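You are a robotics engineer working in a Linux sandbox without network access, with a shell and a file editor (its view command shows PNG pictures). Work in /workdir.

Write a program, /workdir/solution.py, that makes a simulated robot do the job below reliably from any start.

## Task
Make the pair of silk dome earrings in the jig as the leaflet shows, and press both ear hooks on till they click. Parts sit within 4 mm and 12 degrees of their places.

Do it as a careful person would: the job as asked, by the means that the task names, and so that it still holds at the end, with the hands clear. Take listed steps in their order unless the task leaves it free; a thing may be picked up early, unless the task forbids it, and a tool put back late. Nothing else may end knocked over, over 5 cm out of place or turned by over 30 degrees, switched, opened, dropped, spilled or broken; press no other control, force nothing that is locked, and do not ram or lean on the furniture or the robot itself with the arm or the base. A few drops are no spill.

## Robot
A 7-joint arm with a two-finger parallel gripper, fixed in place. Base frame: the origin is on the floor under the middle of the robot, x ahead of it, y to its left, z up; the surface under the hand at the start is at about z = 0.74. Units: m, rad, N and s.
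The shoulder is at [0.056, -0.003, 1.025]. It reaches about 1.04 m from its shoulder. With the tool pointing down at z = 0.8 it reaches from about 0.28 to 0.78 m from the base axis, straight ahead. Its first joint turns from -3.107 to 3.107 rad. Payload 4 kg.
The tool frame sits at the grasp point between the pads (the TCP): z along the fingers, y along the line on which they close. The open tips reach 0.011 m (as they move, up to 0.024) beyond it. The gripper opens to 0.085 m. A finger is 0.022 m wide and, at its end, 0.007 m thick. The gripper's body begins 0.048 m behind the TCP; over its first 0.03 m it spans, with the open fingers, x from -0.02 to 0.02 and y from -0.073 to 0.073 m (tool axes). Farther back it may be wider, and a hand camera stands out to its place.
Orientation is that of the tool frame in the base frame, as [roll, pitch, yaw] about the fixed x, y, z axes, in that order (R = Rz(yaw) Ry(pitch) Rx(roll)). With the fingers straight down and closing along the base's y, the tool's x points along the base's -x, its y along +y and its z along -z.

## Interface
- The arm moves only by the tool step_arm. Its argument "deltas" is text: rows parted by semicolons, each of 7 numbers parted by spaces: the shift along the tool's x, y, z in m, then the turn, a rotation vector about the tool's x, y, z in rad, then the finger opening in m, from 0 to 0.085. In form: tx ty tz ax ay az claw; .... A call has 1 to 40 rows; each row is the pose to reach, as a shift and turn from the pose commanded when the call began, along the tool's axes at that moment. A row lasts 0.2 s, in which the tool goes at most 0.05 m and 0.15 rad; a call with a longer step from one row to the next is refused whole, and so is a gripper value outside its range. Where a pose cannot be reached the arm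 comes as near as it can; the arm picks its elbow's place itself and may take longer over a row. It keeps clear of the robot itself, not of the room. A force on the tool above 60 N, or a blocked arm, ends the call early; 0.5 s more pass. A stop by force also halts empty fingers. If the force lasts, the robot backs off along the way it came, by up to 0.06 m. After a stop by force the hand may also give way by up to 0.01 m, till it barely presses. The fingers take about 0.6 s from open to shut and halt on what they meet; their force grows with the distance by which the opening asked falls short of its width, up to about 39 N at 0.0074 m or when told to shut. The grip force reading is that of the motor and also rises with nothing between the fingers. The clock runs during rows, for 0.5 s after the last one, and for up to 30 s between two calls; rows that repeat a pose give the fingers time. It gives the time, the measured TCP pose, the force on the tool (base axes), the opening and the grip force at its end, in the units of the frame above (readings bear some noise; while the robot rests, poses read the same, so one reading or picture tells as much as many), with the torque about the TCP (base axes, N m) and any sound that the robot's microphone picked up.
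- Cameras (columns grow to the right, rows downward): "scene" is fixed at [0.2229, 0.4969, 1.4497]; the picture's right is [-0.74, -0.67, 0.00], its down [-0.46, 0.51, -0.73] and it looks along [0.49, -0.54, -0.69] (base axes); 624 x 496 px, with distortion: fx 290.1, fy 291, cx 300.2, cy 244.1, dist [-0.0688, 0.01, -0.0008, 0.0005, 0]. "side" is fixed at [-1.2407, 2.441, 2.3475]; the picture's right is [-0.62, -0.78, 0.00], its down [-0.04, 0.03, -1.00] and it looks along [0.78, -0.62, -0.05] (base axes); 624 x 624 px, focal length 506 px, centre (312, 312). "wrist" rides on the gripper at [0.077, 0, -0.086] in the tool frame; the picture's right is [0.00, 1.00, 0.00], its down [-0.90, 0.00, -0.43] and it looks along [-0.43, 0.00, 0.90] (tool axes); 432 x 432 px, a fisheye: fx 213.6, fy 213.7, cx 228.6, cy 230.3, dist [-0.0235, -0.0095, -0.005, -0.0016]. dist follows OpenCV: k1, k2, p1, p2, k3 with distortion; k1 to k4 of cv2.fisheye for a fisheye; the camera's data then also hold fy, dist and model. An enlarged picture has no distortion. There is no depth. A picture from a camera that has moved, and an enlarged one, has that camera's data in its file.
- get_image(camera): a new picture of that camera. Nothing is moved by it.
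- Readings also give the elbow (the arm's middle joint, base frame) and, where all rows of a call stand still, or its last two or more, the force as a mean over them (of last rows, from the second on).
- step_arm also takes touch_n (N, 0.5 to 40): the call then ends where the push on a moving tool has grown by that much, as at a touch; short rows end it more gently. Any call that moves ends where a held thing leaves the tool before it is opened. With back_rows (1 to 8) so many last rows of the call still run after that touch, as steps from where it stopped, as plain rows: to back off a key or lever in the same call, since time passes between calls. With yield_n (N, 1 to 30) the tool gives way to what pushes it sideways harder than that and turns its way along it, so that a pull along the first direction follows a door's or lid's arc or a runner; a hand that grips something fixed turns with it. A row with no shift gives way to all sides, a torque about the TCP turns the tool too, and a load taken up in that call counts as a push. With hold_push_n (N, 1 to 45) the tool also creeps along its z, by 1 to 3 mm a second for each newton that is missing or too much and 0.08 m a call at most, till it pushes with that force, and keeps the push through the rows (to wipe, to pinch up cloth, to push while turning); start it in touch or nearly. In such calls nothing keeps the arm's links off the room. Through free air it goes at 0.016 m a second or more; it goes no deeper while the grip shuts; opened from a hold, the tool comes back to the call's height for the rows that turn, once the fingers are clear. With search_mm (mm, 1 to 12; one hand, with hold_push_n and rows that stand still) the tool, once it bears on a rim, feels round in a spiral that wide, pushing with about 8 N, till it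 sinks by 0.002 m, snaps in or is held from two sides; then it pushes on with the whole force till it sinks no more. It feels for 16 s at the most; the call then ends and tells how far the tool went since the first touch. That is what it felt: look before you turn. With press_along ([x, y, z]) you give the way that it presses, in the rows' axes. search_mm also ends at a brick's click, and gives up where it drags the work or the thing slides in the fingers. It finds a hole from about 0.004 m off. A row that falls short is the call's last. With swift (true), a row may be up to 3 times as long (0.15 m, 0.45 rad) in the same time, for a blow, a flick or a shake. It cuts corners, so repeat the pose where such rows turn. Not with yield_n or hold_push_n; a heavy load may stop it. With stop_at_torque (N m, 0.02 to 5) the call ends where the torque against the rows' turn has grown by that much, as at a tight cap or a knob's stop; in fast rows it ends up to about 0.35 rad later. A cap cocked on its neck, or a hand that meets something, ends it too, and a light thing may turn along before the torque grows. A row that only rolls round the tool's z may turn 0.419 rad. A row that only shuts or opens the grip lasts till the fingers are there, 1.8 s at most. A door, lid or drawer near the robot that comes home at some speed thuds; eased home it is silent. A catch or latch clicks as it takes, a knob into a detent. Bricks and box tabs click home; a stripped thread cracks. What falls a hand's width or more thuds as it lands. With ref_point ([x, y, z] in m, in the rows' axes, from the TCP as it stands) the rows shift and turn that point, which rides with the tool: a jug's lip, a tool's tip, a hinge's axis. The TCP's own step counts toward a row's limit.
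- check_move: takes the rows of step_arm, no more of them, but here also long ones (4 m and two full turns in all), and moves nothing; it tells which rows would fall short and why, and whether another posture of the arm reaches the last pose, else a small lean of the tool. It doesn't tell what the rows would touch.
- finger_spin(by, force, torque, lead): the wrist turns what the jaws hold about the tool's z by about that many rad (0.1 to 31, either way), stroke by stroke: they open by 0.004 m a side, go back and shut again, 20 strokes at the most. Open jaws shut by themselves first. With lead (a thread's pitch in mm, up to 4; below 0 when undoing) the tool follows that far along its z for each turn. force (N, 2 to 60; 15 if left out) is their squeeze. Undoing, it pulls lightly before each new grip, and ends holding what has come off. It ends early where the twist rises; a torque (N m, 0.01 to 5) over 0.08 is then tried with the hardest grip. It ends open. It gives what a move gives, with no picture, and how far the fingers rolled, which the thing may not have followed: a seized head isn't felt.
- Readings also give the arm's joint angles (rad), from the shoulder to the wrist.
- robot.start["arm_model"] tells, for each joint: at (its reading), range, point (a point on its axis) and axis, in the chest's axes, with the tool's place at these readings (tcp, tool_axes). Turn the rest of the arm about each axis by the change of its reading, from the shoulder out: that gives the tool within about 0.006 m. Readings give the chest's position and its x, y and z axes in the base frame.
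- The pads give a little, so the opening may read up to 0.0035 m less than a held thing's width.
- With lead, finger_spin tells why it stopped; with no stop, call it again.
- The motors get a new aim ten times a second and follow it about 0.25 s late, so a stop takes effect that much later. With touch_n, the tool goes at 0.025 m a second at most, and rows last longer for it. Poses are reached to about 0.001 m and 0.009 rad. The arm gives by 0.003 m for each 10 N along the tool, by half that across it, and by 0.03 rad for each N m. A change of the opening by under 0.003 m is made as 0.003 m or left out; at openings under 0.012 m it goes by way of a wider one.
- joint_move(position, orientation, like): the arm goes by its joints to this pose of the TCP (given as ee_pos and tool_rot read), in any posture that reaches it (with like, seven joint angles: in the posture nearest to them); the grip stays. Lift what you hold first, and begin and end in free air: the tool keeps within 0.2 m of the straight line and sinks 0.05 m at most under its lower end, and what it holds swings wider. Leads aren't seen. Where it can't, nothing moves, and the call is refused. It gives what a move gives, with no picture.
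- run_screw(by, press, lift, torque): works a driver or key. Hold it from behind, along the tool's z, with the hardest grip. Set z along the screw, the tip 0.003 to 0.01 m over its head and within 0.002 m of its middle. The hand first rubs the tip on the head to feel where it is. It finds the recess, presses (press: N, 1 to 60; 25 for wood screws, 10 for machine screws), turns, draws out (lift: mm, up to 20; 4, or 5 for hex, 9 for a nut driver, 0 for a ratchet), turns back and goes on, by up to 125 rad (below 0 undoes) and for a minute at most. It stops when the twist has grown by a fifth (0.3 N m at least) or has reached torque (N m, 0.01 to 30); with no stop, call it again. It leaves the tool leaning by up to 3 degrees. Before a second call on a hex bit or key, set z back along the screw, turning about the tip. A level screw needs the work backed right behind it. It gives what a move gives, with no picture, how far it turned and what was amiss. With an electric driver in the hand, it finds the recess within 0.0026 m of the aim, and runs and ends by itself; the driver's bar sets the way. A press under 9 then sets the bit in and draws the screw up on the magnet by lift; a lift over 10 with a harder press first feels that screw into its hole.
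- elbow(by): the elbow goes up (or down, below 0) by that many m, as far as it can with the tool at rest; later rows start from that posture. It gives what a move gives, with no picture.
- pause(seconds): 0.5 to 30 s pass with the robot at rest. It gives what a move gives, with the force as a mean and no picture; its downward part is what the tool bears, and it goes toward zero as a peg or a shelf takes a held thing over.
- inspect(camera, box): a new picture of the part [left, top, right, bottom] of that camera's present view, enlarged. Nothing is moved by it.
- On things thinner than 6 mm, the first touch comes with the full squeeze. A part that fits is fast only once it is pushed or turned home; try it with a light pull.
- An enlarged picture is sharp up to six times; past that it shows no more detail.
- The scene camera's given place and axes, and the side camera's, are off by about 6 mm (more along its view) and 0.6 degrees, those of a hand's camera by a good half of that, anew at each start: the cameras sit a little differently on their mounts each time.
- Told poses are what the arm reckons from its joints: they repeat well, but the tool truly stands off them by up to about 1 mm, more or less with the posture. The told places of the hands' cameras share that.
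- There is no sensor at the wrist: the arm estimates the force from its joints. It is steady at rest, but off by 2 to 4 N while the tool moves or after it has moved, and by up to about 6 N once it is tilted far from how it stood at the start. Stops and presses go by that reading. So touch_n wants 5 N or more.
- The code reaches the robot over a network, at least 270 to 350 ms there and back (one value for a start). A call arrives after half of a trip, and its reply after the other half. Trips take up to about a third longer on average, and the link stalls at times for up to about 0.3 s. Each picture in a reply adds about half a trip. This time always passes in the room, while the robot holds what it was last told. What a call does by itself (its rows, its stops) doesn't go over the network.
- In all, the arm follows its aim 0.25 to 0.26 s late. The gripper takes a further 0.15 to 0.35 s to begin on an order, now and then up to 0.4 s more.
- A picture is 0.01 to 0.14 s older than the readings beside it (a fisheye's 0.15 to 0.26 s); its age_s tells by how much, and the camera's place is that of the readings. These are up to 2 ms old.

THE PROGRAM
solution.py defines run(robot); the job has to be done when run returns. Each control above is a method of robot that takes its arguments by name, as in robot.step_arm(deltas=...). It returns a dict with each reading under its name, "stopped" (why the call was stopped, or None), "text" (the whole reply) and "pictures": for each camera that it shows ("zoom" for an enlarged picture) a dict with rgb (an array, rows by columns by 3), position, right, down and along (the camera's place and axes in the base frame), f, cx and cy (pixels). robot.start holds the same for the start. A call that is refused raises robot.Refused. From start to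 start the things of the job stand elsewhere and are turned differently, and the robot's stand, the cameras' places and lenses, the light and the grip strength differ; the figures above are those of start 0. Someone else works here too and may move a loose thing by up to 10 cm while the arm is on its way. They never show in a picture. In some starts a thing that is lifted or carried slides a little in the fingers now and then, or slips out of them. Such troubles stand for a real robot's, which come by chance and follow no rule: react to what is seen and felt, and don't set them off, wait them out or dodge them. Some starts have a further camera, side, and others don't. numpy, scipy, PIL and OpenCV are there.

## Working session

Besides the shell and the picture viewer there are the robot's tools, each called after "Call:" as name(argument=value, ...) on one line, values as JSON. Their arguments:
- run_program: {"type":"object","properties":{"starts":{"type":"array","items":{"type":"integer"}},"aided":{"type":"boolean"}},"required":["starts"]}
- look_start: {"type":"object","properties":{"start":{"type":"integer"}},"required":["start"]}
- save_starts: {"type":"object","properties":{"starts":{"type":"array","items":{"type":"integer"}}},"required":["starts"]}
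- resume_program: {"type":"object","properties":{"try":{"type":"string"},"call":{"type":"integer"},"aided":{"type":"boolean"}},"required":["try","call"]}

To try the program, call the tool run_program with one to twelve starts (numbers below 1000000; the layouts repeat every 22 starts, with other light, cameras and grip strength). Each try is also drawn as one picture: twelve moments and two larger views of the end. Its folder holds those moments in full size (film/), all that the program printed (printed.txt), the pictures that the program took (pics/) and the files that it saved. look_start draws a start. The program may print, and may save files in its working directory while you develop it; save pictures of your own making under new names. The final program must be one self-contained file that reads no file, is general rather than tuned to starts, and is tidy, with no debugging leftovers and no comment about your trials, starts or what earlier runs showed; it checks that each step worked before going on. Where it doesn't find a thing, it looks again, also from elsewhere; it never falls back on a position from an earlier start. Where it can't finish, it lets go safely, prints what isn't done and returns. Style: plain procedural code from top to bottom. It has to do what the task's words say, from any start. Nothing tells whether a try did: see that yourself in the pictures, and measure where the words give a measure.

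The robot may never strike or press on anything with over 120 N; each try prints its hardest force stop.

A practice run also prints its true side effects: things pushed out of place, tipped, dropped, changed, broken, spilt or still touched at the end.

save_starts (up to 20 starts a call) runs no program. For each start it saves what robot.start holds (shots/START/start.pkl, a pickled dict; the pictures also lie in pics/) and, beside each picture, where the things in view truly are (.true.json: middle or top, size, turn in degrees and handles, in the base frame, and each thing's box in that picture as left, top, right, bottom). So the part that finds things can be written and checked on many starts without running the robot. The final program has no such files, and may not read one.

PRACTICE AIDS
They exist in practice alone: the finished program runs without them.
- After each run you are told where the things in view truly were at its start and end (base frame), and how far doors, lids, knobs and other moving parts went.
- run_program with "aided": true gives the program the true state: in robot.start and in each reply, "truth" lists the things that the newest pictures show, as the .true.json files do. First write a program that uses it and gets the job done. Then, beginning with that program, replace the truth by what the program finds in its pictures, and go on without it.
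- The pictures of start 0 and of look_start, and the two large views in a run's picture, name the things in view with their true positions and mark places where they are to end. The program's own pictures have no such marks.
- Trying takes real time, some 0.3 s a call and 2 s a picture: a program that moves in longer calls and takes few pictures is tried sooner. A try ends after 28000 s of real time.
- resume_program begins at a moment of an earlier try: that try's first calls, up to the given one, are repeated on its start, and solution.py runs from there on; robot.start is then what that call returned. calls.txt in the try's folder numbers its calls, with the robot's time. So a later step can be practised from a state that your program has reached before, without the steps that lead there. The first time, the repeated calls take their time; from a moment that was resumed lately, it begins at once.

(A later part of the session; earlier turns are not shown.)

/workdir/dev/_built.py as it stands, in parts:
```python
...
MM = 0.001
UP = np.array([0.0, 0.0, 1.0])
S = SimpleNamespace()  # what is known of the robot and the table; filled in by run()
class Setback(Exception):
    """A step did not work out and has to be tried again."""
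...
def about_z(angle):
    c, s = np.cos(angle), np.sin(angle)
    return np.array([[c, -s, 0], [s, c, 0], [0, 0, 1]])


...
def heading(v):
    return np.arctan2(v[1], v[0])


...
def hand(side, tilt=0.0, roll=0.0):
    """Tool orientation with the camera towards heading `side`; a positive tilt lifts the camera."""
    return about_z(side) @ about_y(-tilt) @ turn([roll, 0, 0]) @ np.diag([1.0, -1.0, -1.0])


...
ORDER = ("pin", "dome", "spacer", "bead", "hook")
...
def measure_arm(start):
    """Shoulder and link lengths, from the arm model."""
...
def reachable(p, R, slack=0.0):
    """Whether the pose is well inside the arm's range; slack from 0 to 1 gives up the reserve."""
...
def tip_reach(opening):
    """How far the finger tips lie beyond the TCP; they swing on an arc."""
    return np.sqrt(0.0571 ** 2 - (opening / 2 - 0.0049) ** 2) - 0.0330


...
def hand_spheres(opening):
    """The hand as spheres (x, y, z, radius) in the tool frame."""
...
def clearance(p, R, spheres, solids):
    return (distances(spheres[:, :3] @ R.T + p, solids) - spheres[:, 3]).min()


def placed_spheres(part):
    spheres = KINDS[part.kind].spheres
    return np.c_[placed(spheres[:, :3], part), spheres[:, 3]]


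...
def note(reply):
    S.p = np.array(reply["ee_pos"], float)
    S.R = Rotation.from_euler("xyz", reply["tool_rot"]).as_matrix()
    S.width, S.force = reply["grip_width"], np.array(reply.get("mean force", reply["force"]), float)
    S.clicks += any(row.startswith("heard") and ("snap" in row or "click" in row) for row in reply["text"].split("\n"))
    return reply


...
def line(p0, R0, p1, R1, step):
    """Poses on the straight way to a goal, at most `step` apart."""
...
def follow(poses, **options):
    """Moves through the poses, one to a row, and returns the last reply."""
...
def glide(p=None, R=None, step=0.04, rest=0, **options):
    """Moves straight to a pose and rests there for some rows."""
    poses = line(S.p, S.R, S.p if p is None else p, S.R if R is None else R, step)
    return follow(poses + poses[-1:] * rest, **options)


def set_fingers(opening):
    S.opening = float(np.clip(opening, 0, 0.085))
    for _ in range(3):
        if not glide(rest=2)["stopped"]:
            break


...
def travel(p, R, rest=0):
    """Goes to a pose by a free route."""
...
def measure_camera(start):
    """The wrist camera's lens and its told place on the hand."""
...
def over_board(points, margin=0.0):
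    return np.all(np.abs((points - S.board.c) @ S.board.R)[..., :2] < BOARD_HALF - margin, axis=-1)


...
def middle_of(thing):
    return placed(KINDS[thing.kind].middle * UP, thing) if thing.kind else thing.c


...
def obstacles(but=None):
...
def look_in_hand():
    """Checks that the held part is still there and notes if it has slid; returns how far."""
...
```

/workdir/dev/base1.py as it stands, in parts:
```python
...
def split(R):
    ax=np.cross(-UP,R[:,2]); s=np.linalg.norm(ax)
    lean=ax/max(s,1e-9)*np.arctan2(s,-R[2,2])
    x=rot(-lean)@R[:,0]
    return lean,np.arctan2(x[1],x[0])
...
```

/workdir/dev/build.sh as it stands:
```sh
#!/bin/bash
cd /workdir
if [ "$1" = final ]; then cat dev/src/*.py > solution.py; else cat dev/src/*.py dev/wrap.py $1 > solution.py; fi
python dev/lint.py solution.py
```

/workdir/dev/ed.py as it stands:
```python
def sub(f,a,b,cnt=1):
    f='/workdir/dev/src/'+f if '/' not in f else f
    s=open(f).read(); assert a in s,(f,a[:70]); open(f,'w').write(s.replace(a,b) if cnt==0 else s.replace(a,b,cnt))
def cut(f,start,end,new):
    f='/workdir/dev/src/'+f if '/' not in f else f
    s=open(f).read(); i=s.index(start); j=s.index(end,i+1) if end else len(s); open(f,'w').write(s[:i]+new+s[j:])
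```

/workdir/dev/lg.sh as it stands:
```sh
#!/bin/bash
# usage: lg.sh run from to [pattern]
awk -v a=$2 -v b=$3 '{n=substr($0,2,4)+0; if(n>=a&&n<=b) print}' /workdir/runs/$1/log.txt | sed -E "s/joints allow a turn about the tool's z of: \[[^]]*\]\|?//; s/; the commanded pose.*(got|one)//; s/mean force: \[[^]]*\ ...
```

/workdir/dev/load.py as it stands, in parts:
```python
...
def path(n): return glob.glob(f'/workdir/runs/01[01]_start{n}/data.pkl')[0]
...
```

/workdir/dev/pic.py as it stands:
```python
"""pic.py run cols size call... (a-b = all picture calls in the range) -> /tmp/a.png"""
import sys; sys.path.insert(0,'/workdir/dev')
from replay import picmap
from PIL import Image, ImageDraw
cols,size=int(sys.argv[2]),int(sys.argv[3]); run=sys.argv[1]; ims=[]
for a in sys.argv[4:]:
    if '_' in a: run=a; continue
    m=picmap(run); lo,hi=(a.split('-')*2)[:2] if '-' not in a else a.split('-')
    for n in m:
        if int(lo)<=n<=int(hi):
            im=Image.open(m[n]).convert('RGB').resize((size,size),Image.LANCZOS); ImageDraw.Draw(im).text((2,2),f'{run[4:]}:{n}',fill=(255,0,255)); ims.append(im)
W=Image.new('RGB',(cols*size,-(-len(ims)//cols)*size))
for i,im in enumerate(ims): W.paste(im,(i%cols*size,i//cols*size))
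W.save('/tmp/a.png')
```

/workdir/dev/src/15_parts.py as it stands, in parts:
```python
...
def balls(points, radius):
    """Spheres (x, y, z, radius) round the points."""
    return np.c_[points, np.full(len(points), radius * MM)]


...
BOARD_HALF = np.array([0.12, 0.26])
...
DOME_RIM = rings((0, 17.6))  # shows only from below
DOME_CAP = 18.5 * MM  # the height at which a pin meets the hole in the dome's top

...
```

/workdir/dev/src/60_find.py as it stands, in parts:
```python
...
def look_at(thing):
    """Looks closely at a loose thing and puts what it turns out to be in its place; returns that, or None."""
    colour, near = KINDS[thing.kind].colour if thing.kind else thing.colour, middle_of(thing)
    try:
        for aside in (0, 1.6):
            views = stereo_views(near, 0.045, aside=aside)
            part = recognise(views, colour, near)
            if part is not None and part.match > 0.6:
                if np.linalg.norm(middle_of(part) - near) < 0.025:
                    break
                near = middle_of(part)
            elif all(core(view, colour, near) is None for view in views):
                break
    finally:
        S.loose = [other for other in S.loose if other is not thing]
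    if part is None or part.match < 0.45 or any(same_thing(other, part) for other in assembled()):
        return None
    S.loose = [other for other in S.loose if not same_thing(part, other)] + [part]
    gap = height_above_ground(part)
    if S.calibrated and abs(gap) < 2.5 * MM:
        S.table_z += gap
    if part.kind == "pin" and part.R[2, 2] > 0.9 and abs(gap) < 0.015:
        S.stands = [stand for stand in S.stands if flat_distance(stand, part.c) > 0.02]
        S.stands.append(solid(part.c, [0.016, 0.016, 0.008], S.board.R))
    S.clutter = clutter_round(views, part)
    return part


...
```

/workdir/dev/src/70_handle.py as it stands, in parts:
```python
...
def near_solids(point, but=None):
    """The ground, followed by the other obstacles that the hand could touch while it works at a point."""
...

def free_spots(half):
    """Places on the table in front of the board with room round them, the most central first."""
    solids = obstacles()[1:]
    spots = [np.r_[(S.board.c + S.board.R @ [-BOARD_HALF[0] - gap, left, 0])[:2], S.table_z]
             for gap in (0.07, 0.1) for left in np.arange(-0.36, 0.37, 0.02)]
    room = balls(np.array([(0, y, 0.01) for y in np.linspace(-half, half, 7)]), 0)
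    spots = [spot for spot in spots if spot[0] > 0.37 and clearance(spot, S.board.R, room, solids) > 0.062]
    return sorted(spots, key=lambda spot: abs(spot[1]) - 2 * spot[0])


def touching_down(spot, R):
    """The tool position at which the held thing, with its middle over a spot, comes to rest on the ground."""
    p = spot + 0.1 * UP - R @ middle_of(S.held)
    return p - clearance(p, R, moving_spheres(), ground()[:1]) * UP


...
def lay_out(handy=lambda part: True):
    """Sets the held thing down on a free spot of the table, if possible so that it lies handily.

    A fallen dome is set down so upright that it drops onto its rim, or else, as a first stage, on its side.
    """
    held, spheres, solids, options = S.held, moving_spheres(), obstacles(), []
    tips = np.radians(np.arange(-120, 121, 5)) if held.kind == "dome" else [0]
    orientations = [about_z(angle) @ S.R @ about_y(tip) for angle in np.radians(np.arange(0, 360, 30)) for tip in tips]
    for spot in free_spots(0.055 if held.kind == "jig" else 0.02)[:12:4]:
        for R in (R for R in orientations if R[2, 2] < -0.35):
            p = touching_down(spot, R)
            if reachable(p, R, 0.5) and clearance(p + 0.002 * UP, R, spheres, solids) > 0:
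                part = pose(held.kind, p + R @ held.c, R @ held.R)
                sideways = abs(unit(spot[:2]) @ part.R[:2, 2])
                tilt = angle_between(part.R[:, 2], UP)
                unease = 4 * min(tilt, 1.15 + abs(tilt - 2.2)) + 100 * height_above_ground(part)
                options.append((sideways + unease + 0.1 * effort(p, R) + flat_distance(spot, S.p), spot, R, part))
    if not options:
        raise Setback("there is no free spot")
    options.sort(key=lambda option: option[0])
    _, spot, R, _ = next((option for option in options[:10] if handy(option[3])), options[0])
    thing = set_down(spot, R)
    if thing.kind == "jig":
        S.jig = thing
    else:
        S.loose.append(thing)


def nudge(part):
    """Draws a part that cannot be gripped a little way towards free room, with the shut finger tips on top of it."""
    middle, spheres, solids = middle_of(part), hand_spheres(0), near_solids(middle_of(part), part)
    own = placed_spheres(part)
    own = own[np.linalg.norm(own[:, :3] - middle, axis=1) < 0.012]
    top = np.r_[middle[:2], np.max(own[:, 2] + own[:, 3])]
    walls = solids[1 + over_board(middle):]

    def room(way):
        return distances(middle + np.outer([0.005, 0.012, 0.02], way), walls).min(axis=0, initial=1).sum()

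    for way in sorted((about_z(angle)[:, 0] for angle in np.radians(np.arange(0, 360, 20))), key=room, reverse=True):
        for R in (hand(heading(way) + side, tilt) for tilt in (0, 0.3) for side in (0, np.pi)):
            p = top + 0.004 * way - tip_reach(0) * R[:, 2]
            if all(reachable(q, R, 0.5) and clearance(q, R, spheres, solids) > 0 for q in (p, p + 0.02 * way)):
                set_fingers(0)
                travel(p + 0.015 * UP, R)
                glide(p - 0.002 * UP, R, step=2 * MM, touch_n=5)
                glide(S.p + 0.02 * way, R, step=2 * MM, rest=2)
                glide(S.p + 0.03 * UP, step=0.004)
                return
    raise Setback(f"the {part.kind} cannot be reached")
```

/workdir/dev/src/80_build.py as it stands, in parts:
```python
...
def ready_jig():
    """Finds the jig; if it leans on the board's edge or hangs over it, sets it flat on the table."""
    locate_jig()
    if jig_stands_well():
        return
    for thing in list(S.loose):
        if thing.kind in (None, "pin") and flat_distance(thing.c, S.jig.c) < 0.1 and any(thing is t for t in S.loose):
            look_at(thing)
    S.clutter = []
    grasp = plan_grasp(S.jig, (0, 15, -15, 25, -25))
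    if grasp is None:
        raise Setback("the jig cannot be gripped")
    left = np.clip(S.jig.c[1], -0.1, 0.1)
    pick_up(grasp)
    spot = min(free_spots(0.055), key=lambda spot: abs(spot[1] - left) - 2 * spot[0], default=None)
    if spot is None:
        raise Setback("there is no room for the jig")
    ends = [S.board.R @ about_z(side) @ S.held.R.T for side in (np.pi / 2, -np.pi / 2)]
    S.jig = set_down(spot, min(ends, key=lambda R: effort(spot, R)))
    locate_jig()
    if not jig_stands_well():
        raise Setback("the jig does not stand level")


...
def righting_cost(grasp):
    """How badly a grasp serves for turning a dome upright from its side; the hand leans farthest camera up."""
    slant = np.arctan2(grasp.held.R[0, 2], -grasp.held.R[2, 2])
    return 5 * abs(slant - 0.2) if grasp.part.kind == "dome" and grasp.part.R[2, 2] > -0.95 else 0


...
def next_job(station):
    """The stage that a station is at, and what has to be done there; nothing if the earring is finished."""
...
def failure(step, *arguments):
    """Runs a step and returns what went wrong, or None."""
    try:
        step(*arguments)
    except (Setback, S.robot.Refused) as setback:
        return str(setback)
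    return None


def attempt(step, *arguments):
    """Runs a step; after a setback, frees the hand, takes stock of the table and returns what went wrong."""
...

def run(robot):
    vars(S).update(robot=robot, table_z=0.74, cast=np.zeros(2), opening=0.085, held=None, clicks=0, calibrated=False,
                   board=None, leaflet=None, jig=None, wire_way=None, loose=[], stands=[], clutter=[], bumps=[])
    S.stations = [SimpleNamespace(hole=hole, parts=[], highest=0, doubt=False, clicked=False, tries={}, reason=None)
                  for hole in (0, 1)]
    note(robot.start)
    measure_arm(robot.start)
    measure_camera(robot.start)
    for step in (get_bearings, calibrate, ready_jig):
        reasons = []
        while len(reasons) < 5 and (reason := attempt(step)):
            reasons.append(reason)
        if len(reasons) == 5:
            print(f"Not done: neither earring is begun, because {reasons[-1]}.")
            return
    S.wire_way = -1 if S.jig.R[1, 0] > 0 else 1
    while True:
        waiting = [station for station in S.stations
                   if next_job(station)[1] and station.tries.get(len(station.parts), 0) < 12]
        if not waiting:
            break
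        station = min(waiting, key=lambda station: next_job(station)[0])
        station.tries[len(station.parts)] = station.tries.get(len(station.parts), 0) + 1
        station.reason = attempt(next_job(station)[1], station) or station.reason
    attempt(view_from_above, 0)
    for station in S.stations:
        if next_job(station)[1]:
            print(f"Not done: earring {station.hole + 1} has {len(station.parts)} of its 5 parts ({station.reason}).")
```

```bash
cd /workdir; for s in 44 50; do echo == $s; W=170 dev/lg.sh 018_start$s 0 640 'set_down -> dome|look_at -> dome.*Ttilt[0-9]{2,3}|INJECT drop dome|plan_grasp -> grasp.*slant-?1[0-9][0-9]' | head -32; done; W=200 dev/lg.sh 018_start46 131 184 | grep -v 'survey'
```

```text
== 44
380 INJECT drop dome (495.8,-41.5,839.6)
436 look_at -> dome(501.8,-114.8,760.0) tilt177.4 ax-175 x-55 m0.81 err(1.3,-0.8,-0.1) Ttilt180 Tyaw73.0 table 0.7396 clutter 0 
436 plan_grasp -> grasp p(502.4,-114.7,774.0) lean3 side50 held(0.0,0.0,14.0) slant180 cost0.24  
466 look_at -> dome(502.7,-115.4,760.1) tilt177.4 ax-172 x83 m0.80 err(1.2,-1.5,-0.1) Ttilt180 Tyaw71.0 table 0.7397 clutter 0 
466 plan_grasp -> grasp p(503.3,-115.4,774.0) lean3 side53 held(0.0,0.0,14.0) slant180 cost0.22  
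481 => set_down -> dome(463.3,-172.3,759.2) tilt127.1 ax84 x125 err(0.1,-11.2,3.1) Ttilt180 Tyaw97.0  
485 look_at -> dome(465.1,-153.9,760.0) tilt177.3 ax-102 x-89 m0.76 err(1.0,-1.4,-0.2) Ttilt180 Tyaw97.0 table 0.7396 clutter 0 
485 plan_grasp -> grasp p(465.2,-153.3,773.9) lean3 side78 held(0.0,-0.0,14.0) slant180 cost0.06  
500 => set_down -> dome(462.7,-172.2,759.4) tilt128.0 ax78 x-81 err(-0.6,-10.4,3.1) Ttilt180 Tyaw94.0  
504 look_at -> dome(465.6,-154.5,760.2) tilt177.8 ax-100 x91 m0.86 err(0.6,-0.9,0.1) Ttilt180 Tyaw94.0 table 0.7398 clutter 0 
504 plan_grasp -> grasp p(465.7,-154.0,774.2) lean2 side80 held(-0.0,-0.0,14.0) slant180 cost0.05  
519 => set_down -> dome(462.9,-172.3,759.7) tilt127.2 ax80 x97 err(0.2,-11.3,3.5) Ttilt180 Tyaw95.0  
523 look_at -> dome(465.5,-153.5,760.1) tilt177.6 ax-99 x-84 m0.83 err(1.5,-0.9,-0.1) Ttilt180 Tyaw95.0 table 0.7397 clutter 0 
523 plan_grasp -> grasp p(465.6,-152.9,774.0) lean2 side81 held(-0.0,-0.0,14.0) slant180 cost0.05  
538 => set_down -> dome(463.1,-172.3,759.1) tilt127.4 ax81 x-76 err(0.3,-11.3,2.9) Ttilt180 Tyaw96.0  
542 look_at -> dome(465.1,-154.3,759.9) tilt177.5 ax-98 x175 m0.82 err(1.0,-1.7,-0.2) Ttilt180 Tyaw96.0 table 0.7395 clutter 0 
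542 plan_grasp -> grasp p(465.2,-153.7,773.9) lean3 side82 held(-0.0,-0.0,14.0) slant180 cost0.05  
557 => set_down -> dome(463.3,-172.0,759.0) tilt127.3 ax82 x174 err(0.4,-11.0,2.9) Ttilt180 Tyaw97.0  
== 50
135 INJECT drop dome (594.5,91.0,840.2)
191 look_at -> dome(594.2,99.1,771.0) tilt176.5 ax-179 x-0 m0.73 err(-0.4,-0.9,-0.1) Ttilt180 Tyaw-32.0 table 0.7396 clutter 0 
191 plan_grasp -> grasp p(595.1,99.1,785.0) lean3 side1 held(0.0,0.0,14.0) slant-180 cost0.07  
206 => set_down -> dome(491.3,-203.4,756.9) tilt127.9 ax62 x59 err(-4.9,-9.3,0.7) Ttilt180 Tyaw13.0  
210 look_at -> dome(499.7,-186.9,760.2) tilt176.9 ax-123 x99 m0.75 err(-0.6,-0.4,0.1) Ttilt180 Tyaw13.0 table 0.7398 clutter 0 
210 plan_grasp -> grasp p(500.1,-186.3,774.2) lean3 side57 held(0.0,0.0,14.0) slant180 cost0.07  
225 => set_down -> dome(490.6,-202.0,759.0) tilt128.2 ax57 x113 err(-5.1,-9.3,2.7) Ttilt180 Tyaw12.0  
229 look_at -> dome(499.5,-186.0,760.3) tilt176.6 ax-129 x92 m0.75 err(-0.9,-0.5,0.1) Ttilt180 Tyaw12.0 table 0.7399 clutter 0 
229 plan_grasp -> grasp p(500.0,-185.4,774.2) lean3 side51 held(0.0,0.0,14.0) slant180 cost0.08  
244 => set_down -> dome(493.5,-144.2,756.7) tilt128.3 ax81 x135 err(-0.3,-11.3,0.4) Ttilt180 Tyaw36.0  
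248 look_at -> dome(495.2,-124.6,760.2) tilt176.5 ax-118 x4 m0.73 err(-0.1,-0.2,0.0) Ttilt180 Tyaw36.0 table 0.7398 clutter 0 
248 plan_grasp -> grasp p(495.6,-123.9,774.1) lean3 side62 held(0.0,0.0,14.0) slant-180 cost0.11  
263 => set_down -> dome(490.4,-203.4,758.1) tilt128.5 ax62 x-7 err(-3.9,-9.4,1.8) Ttilt180 Tyaw61.0  
267 look_at -> dome(497.7,-186.6,759.9) tilt176.7 ax-129 x3 m0.74 err(-0.7,-0.1,-0.2) Ttilt180 Tyaw61.0 table 0.7396 clutter 0 
267 plan_grasp -> grasp p(498.2,-186.0,773.9) lean3 side51 held(-0.0,-0.0,14.0) slant180 cost0.09  
282 => set_down -> dome(492.6,-143.4,757.7) tilt128.3 ax81 x20 err(-0.2,-10.5,1.4) Ttilt180 Tyaw95.0  
304 look_at -> dome(494.4,-125.7,760.2) tilt176.8 ax179 x-9 m0.75 err(-0.1,-0.7,0.1) Ttilt180 Tyaw95.0 table 0.7398 clutter 0 
304 plan_grasp -> grasp p(495.2,-125.7,774.1) lean3 side-1 held(-0.0,0.0,14.0) slant180 cost0.06  
319 => set_down -> dome(491.3,-203.2,758.6) tilt128.5 ax59 x47 err(-4.7,-9.4,2.3) Ttilt180 Tyaw163.0  
323 look_at -> dome(499.4,-186.9,760.2) tilt177.0 ax-126 x3 m0.76 err(-0.9,-0.4,0.1) Ttilt180 Tyaw163.0 table 0.7399 clutter 0 
323 plan_grasp -> grasp p(499.9,-186.3,774.2) lean3 side54 held(-0.0,-0.0,14.0) slant-180 cost0.07  
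338 => set_down -> dome(490.7,-201.4,758.4) tilt128.3 ax54 x-9 err(-4.7,-9.0,2.2) Ttilt180 Tyaw160.0  
342 look_at -> dome(500.3,-186.0,760.1) tilt176.7 ax-122 x88 m0.75 err(0.0,-0.5,-0.0) Ttilt180 Tyaw160.0 table 0.7397 clutter 0 
342 plan_grasp -> grasp p(500.8,-185.3,774.1) lean3 side58 held(0.0,0.0,14.0) slant180 cost0.07  
357 => set_down -> dome(490.3,-202.2,757.6) tilt128.1 ax59 x101 err(-4.5,-10.4,1.4) Ttilt180 Tyaw163.0  
361 look_at -> dome(499.4,-185.0,759.9) tilt176.5 ax-125 x2 m0.72 err(0.1,-0.6,-0.3) Ttilt180 Tyaw163.0 table 0.7395 clutter 0 
361 plan_grasp -> grasp p(499.9,-184.3,773.8) lean4 side55 held(-0.0,-0.0,14.0) slant-180 cost0.08  
376 => set_down -> dome(490.6,-202.7,757.2) tilt128.3 ax55 x-10 err(-4.9,-10.2,0.9) Ttilt180 Tyaw160.0  
380 look_at -> dome(500.0,-186.2,760.1) tilt176.6 ax-130 x1 m0.73 err(-0.4,-0.7,-0.0) Ttilt180 Tyaw160.0 table 0.7397 clutter 0 
380 plan_grasp -> grasp p(500.5,-185.6,774.1) lean3 side50 held(0.0,-0.0,14.0) slant180 cost0.08  
395 => set_down -> dome(493.9,-143.3,757.1) tilt127.9 ax80 x19 err(0.2,-12.4,0.9) Ttilt180 Tyaw-174.0  
417 look_at -> dome(494.9,-124.0,759.8) tilt176.4 ax177 x-7 m0.70 err(-0.7,-1.0,-0.3) Ttilt180 Tyaw-174.0 table 0.7394 clutter 0 
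135 fetch(pin, st0[0])
143 look_at -> pin(511.5,169.7,744.1) tilt92.0 ax-103 x12 m0.72 err(0.5,-0.5,-1.0) Ttilt92 Tyaw166.0 table 0.7388 clutter 0 cpu2.1
143 plan_grasp -> None  
143 plan_grasp -> None  
143 plan_grasp -> None  
143 nudge(pin(511.5,169.7,744.1) tilt92.0 ax-103 x12 m0.72 err(0.5,-0.5,-1.0) Ttilt92 Tyaw166.0)
146 * step_arm {'touch_n': 5} (504.9,135.4,770.9) F [0.9, 1.5, 2.7] w0.0 stopped in row 9: TOUCH
152 look_at -> pin(511.3,169.8,743.8) tilt91.9 ax-103 x53 m0.72 err(0.4,-0.4,-1.3) Ttilt92 Tyaw166.0 table 0.7382 clutter 0 cpu1.1
152 plan_grasp -> None  
152 plan_grasp -> None  
152 plan_grasp -> None  
152 nudge(pin(511.3,169.8,743.8) tilt91.9 ax-103 x53 m0.72 err(0.4,-0.4,-1.3) Ttilt92 Tyaw166.0)
155 * step_arm {'touch_n': 5} (505.6,142.1,771.9) F [1.8, -1.1, 2.0] w0.0 stopped in row 9: TOUCH
161 look_at -> pin(511.5,170.6,743.8) tilt92.2 ax-102 x109 m0.66 err(0.7,0.3,-1.4) Ttilt92 Tyaw166.0 table 0.7374 clutter 0 
161 plan_grasp -> None  
161 plan_grasp -> None  
161 plan_grasp -> None  
161 nudge(pin(511.5,170.6,743.8) tilt92.2 ax-102 x109 m0.66 err(0.7,0.3,-1.4) Ttilt92 Tyaw166.0)
164 * step_arm {'touch_n': 5} (504.5,136.3,776.7) F [1.5, -1.4, 1.2] w0.0 stopped in row 7: TOUCH
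170 look_at -> pin(511.5,169.7,743.9) tilt91.8 ax-103 x48 m0.72 err(0.6,-0.5,-1.1) Ttilt92 Tyaw166.0 table 0.7366 clutter 0 
170 plan_grasp -> None  
170 plan_grasp -> None  
170 plan_grasp -> None  
170 nudge(pin(511.5,169.7,743.9) tilt91.8 ax-103 x48 m0.72 err(0.6,-0.5,-1.1) Ttilt92 Tyaw166.0)
173 * step_arm {'touch_n': 5} (506.3,142.2,771.7) F [-1.0, -1.2, 3.4] w0.0 
179 look_at -> pin(511.5,169.7,744.2) tilt92.2 ax-102 x96 m0.66 err(0.8,0.4,-1.1) Ttilt92 Tyaw166.0 table 0.7358 clutter 0 
179 plan_grasp -> None  
179 plan_grasp -> None  
179 plan_grasp -> None  
179 nudge(pin(511.5,169.7,744.2) tilt92.2 ax-102 x96 m0.66 err(0.8,0.4,-1.1) Ttilt92 Tyaw166.0)
182 * step_arm {'touch_n': 5} (506.1,143.0,771.8) F [1.2, -2.2, 2.1] w0.0 stopped in row 9: TOUCH
184 !! fetch: Setback the pin cannot be gripped the right way
184 back_off()
```

```bash
cd /workdir; python - <<'E'
import glob,re,os
for d in sorted(glob.glob('runs/01[378]_start*')):
    L=open(d+'/log.txt').read().splitlines(); out=[]; inj=-99; ctx=''
    for i,l in enumerate(L):
        m=re.match(r'\[ *(\d+)',l)
        if not m: continue
        n=int(m.group(1))
        if 'INJECT drop' in l: inj=n
        m=re.search(r'\] +(put_on|take_hold|lay_out|press_home|set_down)\(',l)
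        if m: ctx=(m.group(1),n)
        if 'slipped out' in l and n-inj>10: out.append(f"{n}:{l.split('the ')[-1].split()[0]}@{ctx[0]}+{n-ctx[1]}")
    slides=[re.search(r'-> ([0-9.]+)',l).group(1) for l in L if 'look_in_hand() -> ' in l and float(re.search(r'-> ([0-9.]+)',l).group(1))>0.0012]
    print(os.path.basename(d),out,slides)
E
W=200 dev/lg.sh 018_start44 150 300 | grep -v 'survey\|seen_on\|find_hole\|back_off\|touch_n.: 7' | head -50
```

```text
013_start0 [] []
013_start1 ['438:hook@put_on+2'] ['0.0018']
013_start10 [] []
013_start11 ['249:dome@put_on+3'] []
013_start2 [] []
013_start3 [] []
013_start4 [] []
013_start5 [] []
013_start6 ['389:hook@set_down+2'] []
013_start7 [] []
013_start8 [] []
013_start9 [] []
017_start22 [] []
017_start23 ['524:dome@set_down+3'] ['0.0062']
017_start24 [] []
017_start25 ['775:hook@take_hold+10'] []
017_start26 [] []
017_start27 [] []
017_start28 [] []
017_start29 [] []
017_start30 [] ['0.0021']
017_start31 [] []
017_start32 [] []
017_start33 [] []
018_start44 ['163:pin@put_on+2', '259:pin@take_hold+12'] ['0.0017', '0.0016', '0.0013']
018_start45 [] ['0.0022']
018_start46 [] []
018_start47 [] []
018_start49 [] []
018_start50 [] []
018_start51 [] ['0.0063', '0.0067', '0.0062']
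018_start52 ['53:jig@set_down+2', '595:hook@take_hold+10'] ['0.0023']
018_start53 ['572:dome@put_on+3'] ['0.0040', '0.0016', '0.0032']
018_start54 [] ['0.0069', '0.0068', '0.0042', '0.0096', '0.0031']
018_start55 ['646:hook@set_down+2'] ['0.0019']
018_start92 [] ['0.0014']
150 look_at -> pin(486.3,212.4,744.8) tilt92.2 ax-64 x139 m0.68 err(1.4,-0.3,-0.4) Ttilt92 Tyaw28.0 table 0.7394 clutter 0 
150 plan_grasp -> grasp p(499.3,185.9,767.0) lean27 side-64 held(-16.1,-0.0,33.2) slant65 cost2.40  
157 => take_hold -> None (-15.5,0.0,33.3) slant64.9 m0.00 w7.6 room pin(487.1,211.8,744.4) tilt92.2 ax-64 x139 err(2.2,-0.9,-0.8) Ttilt91 Tyaw28.0 
158 measure_grip() -> None (-15.6,-0.8,33.4) slant64.8 m0.72 w7.6 room pin(487.6,211.1,744.6) tilt92.2 ax-64 x143 err(2.7,-1.6,-0.6) Ttilt91 Tyaw28.0 
161 put_on(st0[0])
162 * step_arm {} (524.5,96.8,806.5) F [0.0, -0.6, -1.6] w0.0 stopped in row 7: the held thing left the tool
163 !! sight_seat: Setback the pin slipped out
165 locate_jig()
169 => locate_jig -> None jig(494.3,-4.8,738.7) tilt0.2 ax-20 x90 m0.62 err(1.3,-0.8,-0.8) Ttilt0 Tyaw90.0 
181 review(st0[0])
185 locate_jig()
189 => locate_jig -> None jig(494.3,-4.8,738.7) tilt0.9 ax33 x90 m0.56 err(1.5,-0.7,-0.8) Ttilt0 Tyaw90.0 
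193 !! review: Setback the pin is not in its place
195 locate_jig()
199 => locate_jig -> None jig(494.5,-4.6,739.3) tilt0.2 ax134 x90 m0.56 err(1.5,-0.6,-0.2) Ttilt0 Tyaw90.0 
211 fetch(pin, st0[0])
215 look_at -> pin(491.9,189.3,744.1) tilt91.1 ax-65 x42 m0.72 err(1.7,-0.6,-0.5) Ttilt92 Tyaw27.0 table 0.7392 clutter 0 
215 plan_grasp -> grasp p(504.4,163.1,766.8) lean26 side-65 held(-16.1,0.0,33.1) slant65 cost2.60  
222 => take_hold -> None (-15.6,-0.0,33.1) slant65.0 m0.00 w7.6 room pin(492.8,189.1,743.9) tilt91.1 ax-64 x42 err(1.7,-1.7,-0.8) Ttilt92 Tyaw28.0 
223 measure_grip() -> None (-15.6,-0.9,33.1) slant65.0 m0.60 w7.6 room pin(493.2,188.1,744.5) tilt91.2 ax-64 x44 err(2.1,-2.7,-0.2) Ttilt92 Tyaw28.0 
226 put_on(st0[0])
232 look_in_hand() -> 0.0002 (-15.8,-0.9,33.2) slant64.8 m0.83 w7.6 room pin(494.9,-43.1,773.7) tilt0.3 ax141 x-121 err(0.8,-0.0,1.7) Ttilt1 Tyaw-80.0 
237 * step_arm {'touch_n': 12} (506.9,-24.7,783.3) F [-1.4, -0.4, 7.0] w7.6 
239 review(st0[0])
243 => review -> None pin(494.5,-44.8,751.9) tilt0.2 ax-79 x134 m0.96 err(1.5,-0.9,-0.1) Ttilt0 Tyaw-79.0 rise 1.1 
243 fetch(pin, st1[0])
247 look_at -> pin(601.1,-160.5,750.8) tilt0.2 ax-69 x23 m0.94 err(1.1,-0.6,-0.2) Ttilt0 Tyaw-90.0 table 0.7398 clutter 5 
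247 plan_grasp -> grasp p(601.1,-160.6,793.9) lean0 side-129 held(-0.0,-0.0,43.1) slant-0 cost0.25  
254 => take_hold -> None (0.6,0.0,42.9) slant0.0 m0.00 w8.0 room pin(600.6,-160.1,750.8) tilt0.3 ax-58 x23 err(0.7,-0.3,-0.2) Ttilt0 Tyaw-90.0 
255 measure_grip() -> None (0.5,-0.7,42.9) slant0.0 m0.58 w8.0 room pin(600.7,-160.8,751.1) tilt0.4 ax-61 x23 err(0.8,-1.1,0.1) Ttilt0 Tyaw-90.0 
259 !! fetch: Setback the pin slipped out
261 locate_jig()
265 => locate_jig -> None jig(494.5,-4.3,738.6) tilt0.4 ax-59 x90 m0.66 err(1.5,-0.3,-0.9) Ttilt0 Tyaw90.0 
277 fetch(pin, st1[0])
281 look_at -> pin(601.1,-161.3,751.1) tilt0.3 ax56 x-147 m0.96 err(1.2,-1.2,0.1) Ttilt0 Tyaw-74.0 table 0.7401 clutter 7 
281 plan_grasp -> grasp p(601.2,-161.2,794.2) lean0 side-4 held(-0.0,0.0,43.1) slant0 cost0.06  
288 => take_hold -> None (0.0,0.0,43.7) slant-0.1 m0.00 w8.0 room pin(601.0,-160.8,751.1) tilt0.5 ax70 x-147 err(1.1,-0.5,0.1) Ttilt1 Tyaw-75.0 
289 measure_grip() -> None (0.5,-0.5,43.7) slant-0.1 m0.60 w8.0 room pin(601.8,-161.7,751.4) tilt0.6 ax54 x-147 err(2.0,-1.4,0.4) Ttilt0 Tyaw-75.0 
292 put_on(st1[0])
298 look_in_hand() -> 0.0002 (0.5,-0.6,43.8) slant-0.1 m0.71 w7.6 room pin(494.4,35.5,773.9) tilt0.4 ax-46 x-150 err(1.5,-0.7,-0.1) Ttilt1 Tyaw-77.0 
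```

```bash
cd /workdir; cat > /tmp/e2.py <<'E'
import sys; sys.path.insert(0,'dev')
from ed import *
sub('70_handle.py','4 * min(tilt, 1.15 + abs(tilt - 2.2))','4 * min(tilt, 1 + abs(tilt - DOME_ASLANT))')
sub('70_handle.py','or else, as a first stage, on its side.','or else, as a first stage, aslant.')
sub('15_parts.py','DOME_CAP =','DOME_ASLANT = np.radians(151)  # a tilt at which a fallen dome lies still\nDOME_CAP =')
sub('80_build.py','for turning a dome upright from its side; the hand leans farthest camera up.','for righting a dome that lies aslant; the hand leans farthest camera up.')
cut('70_handle.py','def nudge(',None,'''def nudge(part):
    """Rolls a part that cannot be gripped a little way towards free room, under the shut finger tips."""
    middle, spheres, solids = middle_of(part), hand_spheres(0), near_solids(middle_of(part), part)
    own, walls = placed_spheres(part), solids[1 + over_board(middle):]
    thick = own[np.linalg.norm(own[:, :3] - middle, axis=1) < 0.012]
    top = np.r_[middle[:2], np.max(thick[:, 2] + thick[:, 3]) - 2 * MM]
    angles = np.radians([90, -90] if abs(part.R[2, 2]) < 0.5 else np.arange(0, 360, 30)) + heading(part.R[:, 2])
    for angle in sorted(angles, key=lambda angle: -clearance(0.008 * about_z(angle)[:, 0], np.eye(3), thick, walls)):
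        way = about_z(angle)[:, 0]
        for overlap in MM * np.array([10, 8, 6, 4.5, 3, 2]):
            for side, half in ((0, 0.011), (np.pi, 0.011), (np.pi / 2, 0.007), (-np.pi / 2, 0.007)):
                p, R = top + (half - overlap) * way + tip_reach(0) * UP, hand(angle + side)
                ends = (p, p + 1.6 * overlap * way)
                if all(reachable(q, R, 0.5) and clearance(q, R, spheres, solids) > 0 for q in ends):
                    set_fingers(0)
                    travel(p + 0.015 * UP, R, rest=2)
                    glide(p, R, step=2 * MM, rest=1, touch_n=10)
                    follow(line(ends[0], R, ends[1], R, 3 * MM) + [(ends[1] + 0.004 * way + 0.03 * UP, R)])
                    return
    raise Setback(f"the {part.kind} cannot be reached")

''')
sub('60_find.py','''    if S.calibrated and abs(gap) < 2.5 * MM:
''','''    if S.calibrated and abs(gap) < 2.5 * MM and over_board(part.c, 0.015) == over_board(part.c, -0.05):
''')
cut('70_handle.py','def free_spots','def touching_down','''def free_spots(half):
    """Places on the table in front of the board with room round them, the handiest first."""
    solids = obstacles()[1:]
    spots = [np.r_[(S.board.c + S.board.R @ [-BOARD_HALF[0] - gap, left, 0])[:2], S.table_z]
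             for gap in (0.07, 0.085, 0.1) for left in np.arange(-0.36, 0.37, 0.02)]
    room = balls(np.array([(0, y, 0.01) for y in np.linspace(-half, half, 7)]), 0)
    spots = [spot for spot in spots if spot[0] > 0.37 and clearance(spot, S.board.R, room, solids) > 0.062]
    return sorted(spots, key=lambda spot: abs(spot[1]) + 2 * abs(spot[0] - 0.43))


''')
sub('80_build.py','key=lambda spot: abs(spot[1] - left) - 2 * spot[0], default=None)','key=lambda spot: abs(spot[1] - left) + 2 * abs(spot[0] - 0.42), default=None)')
E
python /tmp/e2.py; dev/build.sh; sed -n '129,133p' runs/018_start46/calls.txt; sed -n '185,188p' runs/018_start50/calls.txt; cat > dev/x_short.py <<'E'

_MAXCALLS, _MAXSET = 200, 4
E
dev/build.sh dev/x_short.py
```

```text
unused globals: []
dups set() lines 1924
129 236.4 s get_image
130 239.1 s step_arm
131 239.5 s get_image
132 242.1 s step_arm
133 242.5 s get_image
185 342.8 s get_image
186 345.3 s step_arm
187 345.7 s get_image
188 348.9 s step_arm
unused globals: []
dups set() lines 1926
```

Call:
resume_program(try="018_start46", call=131, aided=true)

```text
start 46: the program ran to its end; ended at 514 s after 155 calls; force stops 0; side effects: none; picture: runs/019_start46/film.png
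truly, at the start (base frame, m): earring jig middle [0.515, 0.113, 0.762], turned 145.0 degrees; pearl drop pin middle [0.55, 0.21, 0.783], turned -90.0 degrees; silk dome middle [0.671, 0.258, 0.761], turned -96.0 degrees; stone spacer middle [0.723, -0.048, 0.755], turned 155.0 degrees; silk bead middle [0.748, 0.159, 0.758], turned 95.0 degrees; pearl drop pin middle [0.55, -0.06, 0.783], turned -90.0 degrees; silk dome middle [0.671, 0.036, 0.761], turned 32.0 degrees; stone spacer middle [0.733, 0.067, 0.755], turned -44.0 degrees; silk bead middle [0.608, -0.002, 0.758], turned -134.0 degrees; ear hook middle [0.697, 0.213, 0.757], turned 60.0 degrees; ear hook middle [0.754, -0.131, 0.757], turned 115.0 degrees; earring board middle [0.635, 0.075, 0.749], turned -90.0 degrees
truly, at the end (base frame, m): earring jig middle [0.446, 0.096, 0.751], turned 90.0 degrees; pearl drop pin middle [0.5, 0.139, 0.744], turned -5.0 degrees; silk dome middle [0.671, 0.258, 0.761], turned -96.0 degrees; stone spacer middle [0.723, -0.048, 0.755], turned 155.0 degrees; silk bead middle [0.748, 0.159, 0.758], turned 95.0 degrees; silk dome middle [0.671, 0.036, 0.761], turned 32.0 degrees; stone spacer middle [0.733, 0.067, 0.755], turned -44.0 degrees; silk bead middle [0.608, -0.002, 0.758], turned -134.0 degrees; ear hook middle [0.697, 0.213, 0.757], turned 60.0 degrees; ear hook middle [0.754, -0.131, 0.757], turned 115.0 degrees; earring board middle [0.635, 0.075, 0.749], turned -90.0 degrees; earring leaflet middle [0.888, 0.07, 0.873], turned -91.0 degrees
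CAPPED
t=514 calls=155 cpu=24 [0, 0] 67:the pin cannot be reached; 89:the pin cannot be reached; 111:the pin cannot be reached; 133:the pin cannot be reached; 155:the pin cannot be reached
```

Call:
resume_program(try="018_start50", call=187, aided=true)

```text
start 50: the program ran to its end; ended at 733 s after 200 calls; force stops 0; side effects: jhumka dome0 is still touched; picture: runs/020_start50/film.png
truly, at the start (base frame, m): earring jig middle [0.59, 0.022, 0.762], turned 17.0 degrees; pearl drop pin middle [0.6, 0.16, 0.783], turned -90.0 degrees; silk dome middle [0.66, 0.162, 0.761], turned 130.0 degrees; silk bead middle [0.723, 0.231, 0.758], turned 3.0 degrees; pearl drop pin middle [0.6, -0.11, 0.783], turned -90.0 degrees; silk dome middle [0.713, -0.017, 0.761], turned -111.0 degrees; silk bead middle [0.737, -0.172, 0.758], turned -159.0 degrees; earring board middle [0.685, 0.025, 0.749], turned -90.0 degrees
truly, at the end (base frame, m): earring jig middle [0.494, 0.023, 0.751], turned 90.0 degrees; pearl drop pin middle [0.494, 0.063, 0.784], turned -161.0 degrees; silk dome middle [0.464, 0.183, 0.751], turned 62.0 degrees; silk bead middle [0.723, 0.231, 0.758], turned 3.0 degrees; pearl drop pin middle [0.495, -0.017, 0.784], turned 35.0 degrees; silk dome middle [0.713, -0.017, 0.761], turned -111.0 degrees; earring board middle [0.685, 0.025, 0.749], turned -90.0 degrees; peacock lamp board middle [0.74, 0.025, 0.461], turned -90.0 degrees
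CAPPED
t=733 calls=200 cpu=35 [1, 1]
```

```bash
cd /workdir; W=190 dev/lg.sh 019_start46 0 70 | grep -v 'survey\|find_hole'; W=170 dev/lg.sh 020_start50 0 640 'set_down -> dome|look_at -> dome|plan_grasp -> grasp.*slant-?1[0-9][0-9]' | head -32; python dev/pic.py 019_start46 2 500 63-67
```

```text
0 get_bearings()
15 => get_bearings -> None board (644.4,78.5,740.0) leaflet (807.8,75.1,740.0) cpu1.6
15 calibrate()
23 look_at -> pin(510.9,175.7,748.9) tilt92.7 ax-103 x72 m0.73 err(-0.3,5.5,3.3) Ttilt92 Tyaw166.0 table 0.7400 clutter 0 cpu1.7
43 solve_mount([5], [5]) -> 0.0006  
43 => calibrate -> None [ 0.3  4.   5.3  3.3 -0.5 -5.3] table 0.7393 cpu6.7
43 ready_jig()
43 locate_jig()
47 => locate_jig -> None jig(445.2,97.1,738.9) tilt1.1 ax-7 x90 m0.64 err(-0.6,1.1,-0.6) Ttilt0 Tyaw90.0 
47 fetch(pin, st0[0])
51 look_at -> pin(511.5,170.4,744.6) tilt91.5 ax-103 x9 m0.70 err(0.4,0.2,-0.2) Ttilt92 Tyaw166.0 table 0.7393 clutter 0 
51 plan_grasp -> None  
51 plan_grasp -> None  
51 plan_grasp -> None  
51 nudge(pin(511.5,170.4,744.6) tilt91.5 ax-103 x9 m0.70 err(0.4,0.2,-0.2) Ttilt92 Tyaw166.0)
54 * step_arm {'touch_n': 10} (507.5,147.0,772.2) F [1.1, -0.3, 5.7] w0.0 
59 look_at -> pin(504.6,171.3,744.2) tilt91.4 ax-101 x133 m0.62 err(0.3,-0.0,-0.6) Ttilt92 Tyaw-9.0 table 0.7393 clutter 0 
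59 plan_grasp -> None  
59 plan_grasp -> None  
59 plan_grasp -> None  
59 nudge(pin(504.6,171.3,744.2) tilt91.4 ax-101 x133 m0.62 err(0.3,-0.0,-0.6) Ttilt92 Tyaw-9.0)
62 * step_arm {'touch_n': 10} (503.1,147.3,772.5) F [-0.4, -1.8, 7.9] w0.0 
67 look_at -> pin(506.4,171.0,745.5) tilt92.9 ax-101 x77 m0.70 err(0.1,0.7,-0.1) Ttilt92 Tyaw-5.0 table 0.7393 clutter 0 
67 plan_grasp -> None  
67 plan_grasp -> None  
67 plan_grasp -> None  
67 nudge(pin(506.4,171.0,745.5) tilt92.9 ax-101 x77 m0.70 err(0.1,0.7,-0.1) Ttilt92 Tyaw-5.0)
67 !! nudge: Setback the pin cannot be reached
67 back_off()
69 locate_jig()
149 look_at -> dome(594.1,99.3,771.6) tilt176.9 ax-158 x15 m0.76 err(-0.4,-0.9,0.4) Ttilt180 Tyaw-32.0 table 0.7402 clutter 0 
149 plan_grasp -> grasp p(594.8,99.6,785.5) lean3 side22 held(0.0,0.0,14.0) slant180 cost0.08  
164 => set_down -> dome(461.9,187.5,759.3) tilt151.8 ax-68 x104 err(-3.3,4.0,0.3) Ttilt180 Tyaw62.0  
168 look_at -> dome(466.2,179.4,760.3) tilt177.2 ax-66 x90 m0.79 err(-0.6,-0.0,0.2) Ttilt180 Tyaw62.0 table 0.7399 clutter 0 
168 plan_grasp -> grasp p(465.9,180.0,774.3) lean3 side114 held(0.0,-0.0,14.0) slant180 cost0.06  
183 => set_down -> dome(461.6,188.1,757.9) tilt151.8 ax-66 x88 err(-1.5,-0.3,-2.0) Ttilt151 Tyaw62.0  
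187 look_at -> dome(462.7,188.7,760.4) tilt153.7 ax-69 x93 m0.71 err(-0.7,0.5,0.3) Ttilt151 Tyaw62.0 table 0.7404 clutter 0 
187 plan_grasp -> grasp p(471.0,178.7,771.4) lean35 side-58 held(-4.3,0.0,16.5) slant120 cost10.75  cpu3.0Traceback (most recent call last):
  File "/workdir/dev/pic.py", line 8, in <module>
    m=picmap(run); lo,hi=(a.split('-')*2)[:2] if '-' not in a else a.split('-')
  File "/workdir/dev/replay.py", line 11, in picmap
    assert len(files)>=len(calls),(len(files),len(calls))
           ^^^^^^^^^^^^^^^^^^^^^^
AssertionError: (70, 121)
```

View /tmp/a.png

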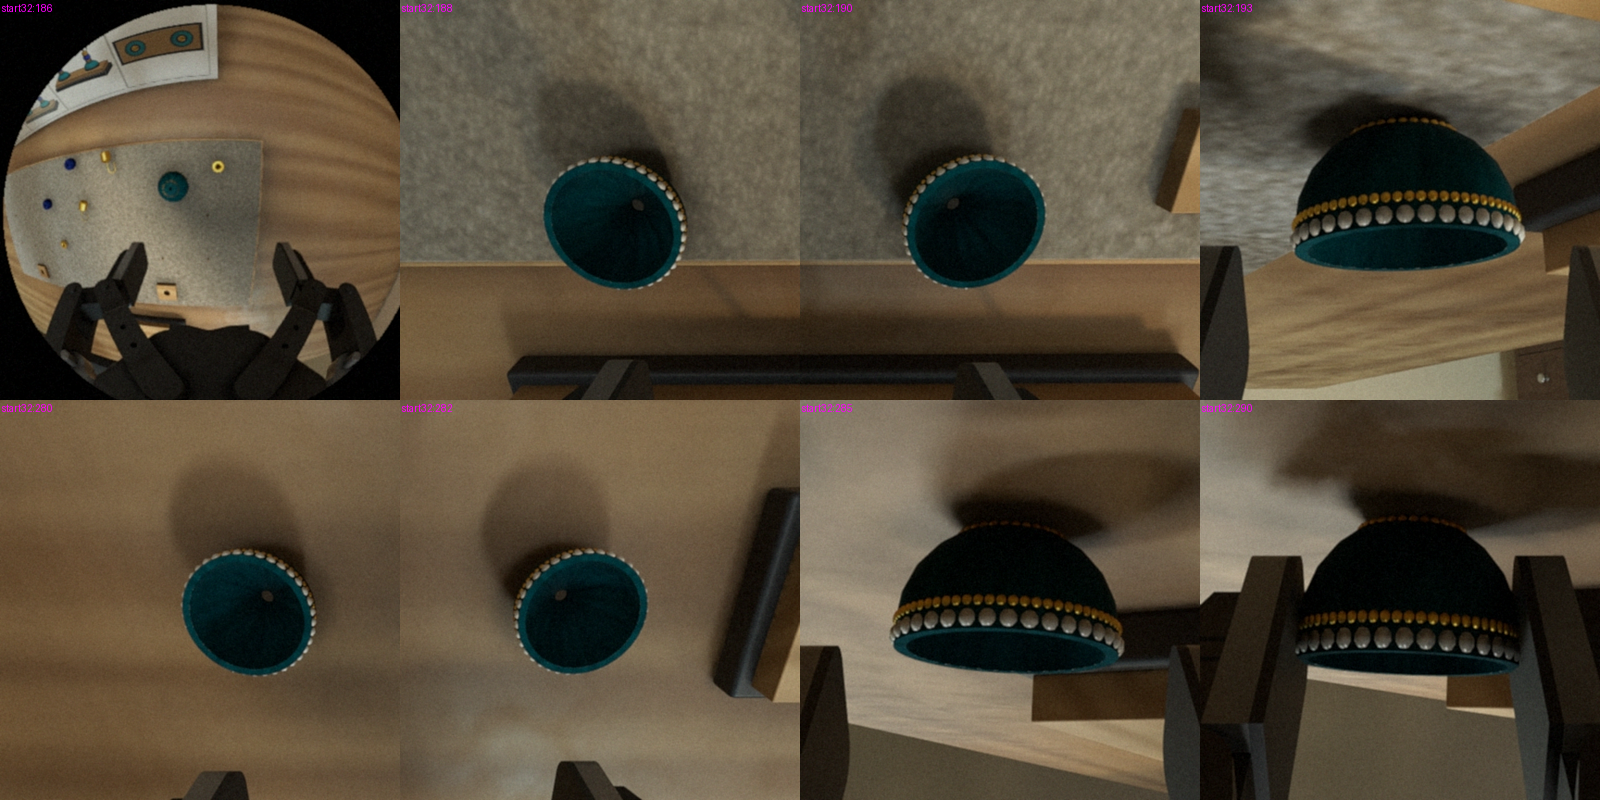

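```bash
cd /workdir; cat > /tmp/e3.py <<'E'
import sys; sys.path.insert(0,'dev')
from ed import *
sub('80_build.py','''    except (Setback, S.robot.Refused) as setback:
        return str(setback)
''','''    except (Setback, S.robot.Refused) as setback:
        return str(setback)
    except (ValueError, cv2.error):
        return "a picture could not be made out"
''')
cut('80_build.py','def run(',None,'''def run(robot):
    vars(S).update(robot=robot, table_z=0.74, cast=np.zeros(2), opening=0.085, held=None, clicks=0, calibrated=False,
                   board=None, leaflet=None, jig=None, wire_way=None, loose=[], stands=[], clutter=[], bumps=[])
    S.stations = [SimpleNamespace(hole=hole, parts=[], highest=0, doubt=False, clicked=False, tries={}, reason=None)
                  for hole in (0, 1)]
    note(robot.start)
    measure_arm(robot.start)
    measure_camera(robot.start)

    # A jig that cannot be set level is used as it lies.
    for step, needed in ((get_bearings, True), (calibrate, True), (ready_jig, False), (locate_jig, True)):
        for _ in range(5):
            reason = attempt(step)
            if not reason:
                break
        if reason and needed:
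            print(f"Not done: neither earring is begun, because {reason}.")
            return
    S.wire_way = -1 if S.jig.R[1, 0] > 0 else 1

    # The earring that is behind comes first, so that both go through the leaflet's steps together.
    while waiting := [station for station in S.stations
                      if next_job(station)[1] and station.tries.get(len(station.parts), 0) < 14]:
        station = min(waiting, key=lambda station: next_job(station)[0])
        station.tries[len(station.parts)] = station.tries.get(len(station.parts), 0) + 1
        station.reason = attempt(next_job(station)[1], station) or station.reason

    attempt(view_from_above, 0)
    for station in S.stations:
        if next_job(station)[1]:
            step = ORDER[len(station.parts)] if len(station.parts) < len(ORDER) else "hook's click"
            print(f"Not done: earring {station.hole + 1} still lacks the {step} ({station.reason}).")
''')
E
python /tmp/e3.py; awk 'length>120 {print FILENAME":"FNR": "$0}' dev/src/*.py
```

```text
dev/src/15_parts.py:61:         colour="teal", height=20.3 * MM, middle=9 * MM, seat=13 * MM, grip=grip(5, 36, 3.6, 29), wire=rings((18.1, 8.6)),
dev/src/15_parts.py:63:         spheres=np.vstack([balls(on_axis(10.2), 10.2), balls(rings((11, 6.5))[2::4], 7.3), balls(rings((6, 12))[::4], 6)])),
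dev/src/40_vision.py:106:     return SimpleNamespace(view=view, points=points[ok], normals=normals[ok], count=np.sum(ok | ~masked), shift=shift[ok] / scale,
dev/src/40_vision.py:170:         shares.append(colour[silhouette(view, part, 0.6 * MM)].sum() / (colour[silhouette(view, part, 3 * MM)].sum() + 1))
dev/src/40_vision.py:259:             return np.r_[misses(found, moved(pin, x[:6], 0), x[6:]), x[3:6] @ pin.R[:, 2], x[6:9] / 0.002, x[9:] / 0.003]
dev/src/40_vision.py:261:         x = least_squares(residuals, np.r_[np.zeros(6), S.mount_error], loss="soft_l1", x_scale=([MM] * 3 + [0.01] * 3) * 2).x
dev/src/50_table.py:7:     return [solid([0.7, 0, S.table_z - 0.1], [1, 1, 0.1]), solid(board, np.r_[BOARD_HALF + MM, BOARD_THICKNESS], S.board.R)]
dev/src/50_table.py:60:         hidden.append(sample(np.float32(silhouette(view, part, (3 if part.kind == "dome" else 1.5) * MM)), pixels) > 0.5)
dev/src/50_table.py:69:                 solids.append(solid(np.r_[centre, level], np.r_[np.divide(size, 2), height], about_z(np.radians(angle))))
dev/src/50_table.py:199:     tries = [fit(views, pose("jig", np.mean(holes, axis=0) - R @ HOLES.mean(axis=0), R), reach=1.5 * MM) for R in rolled]
```

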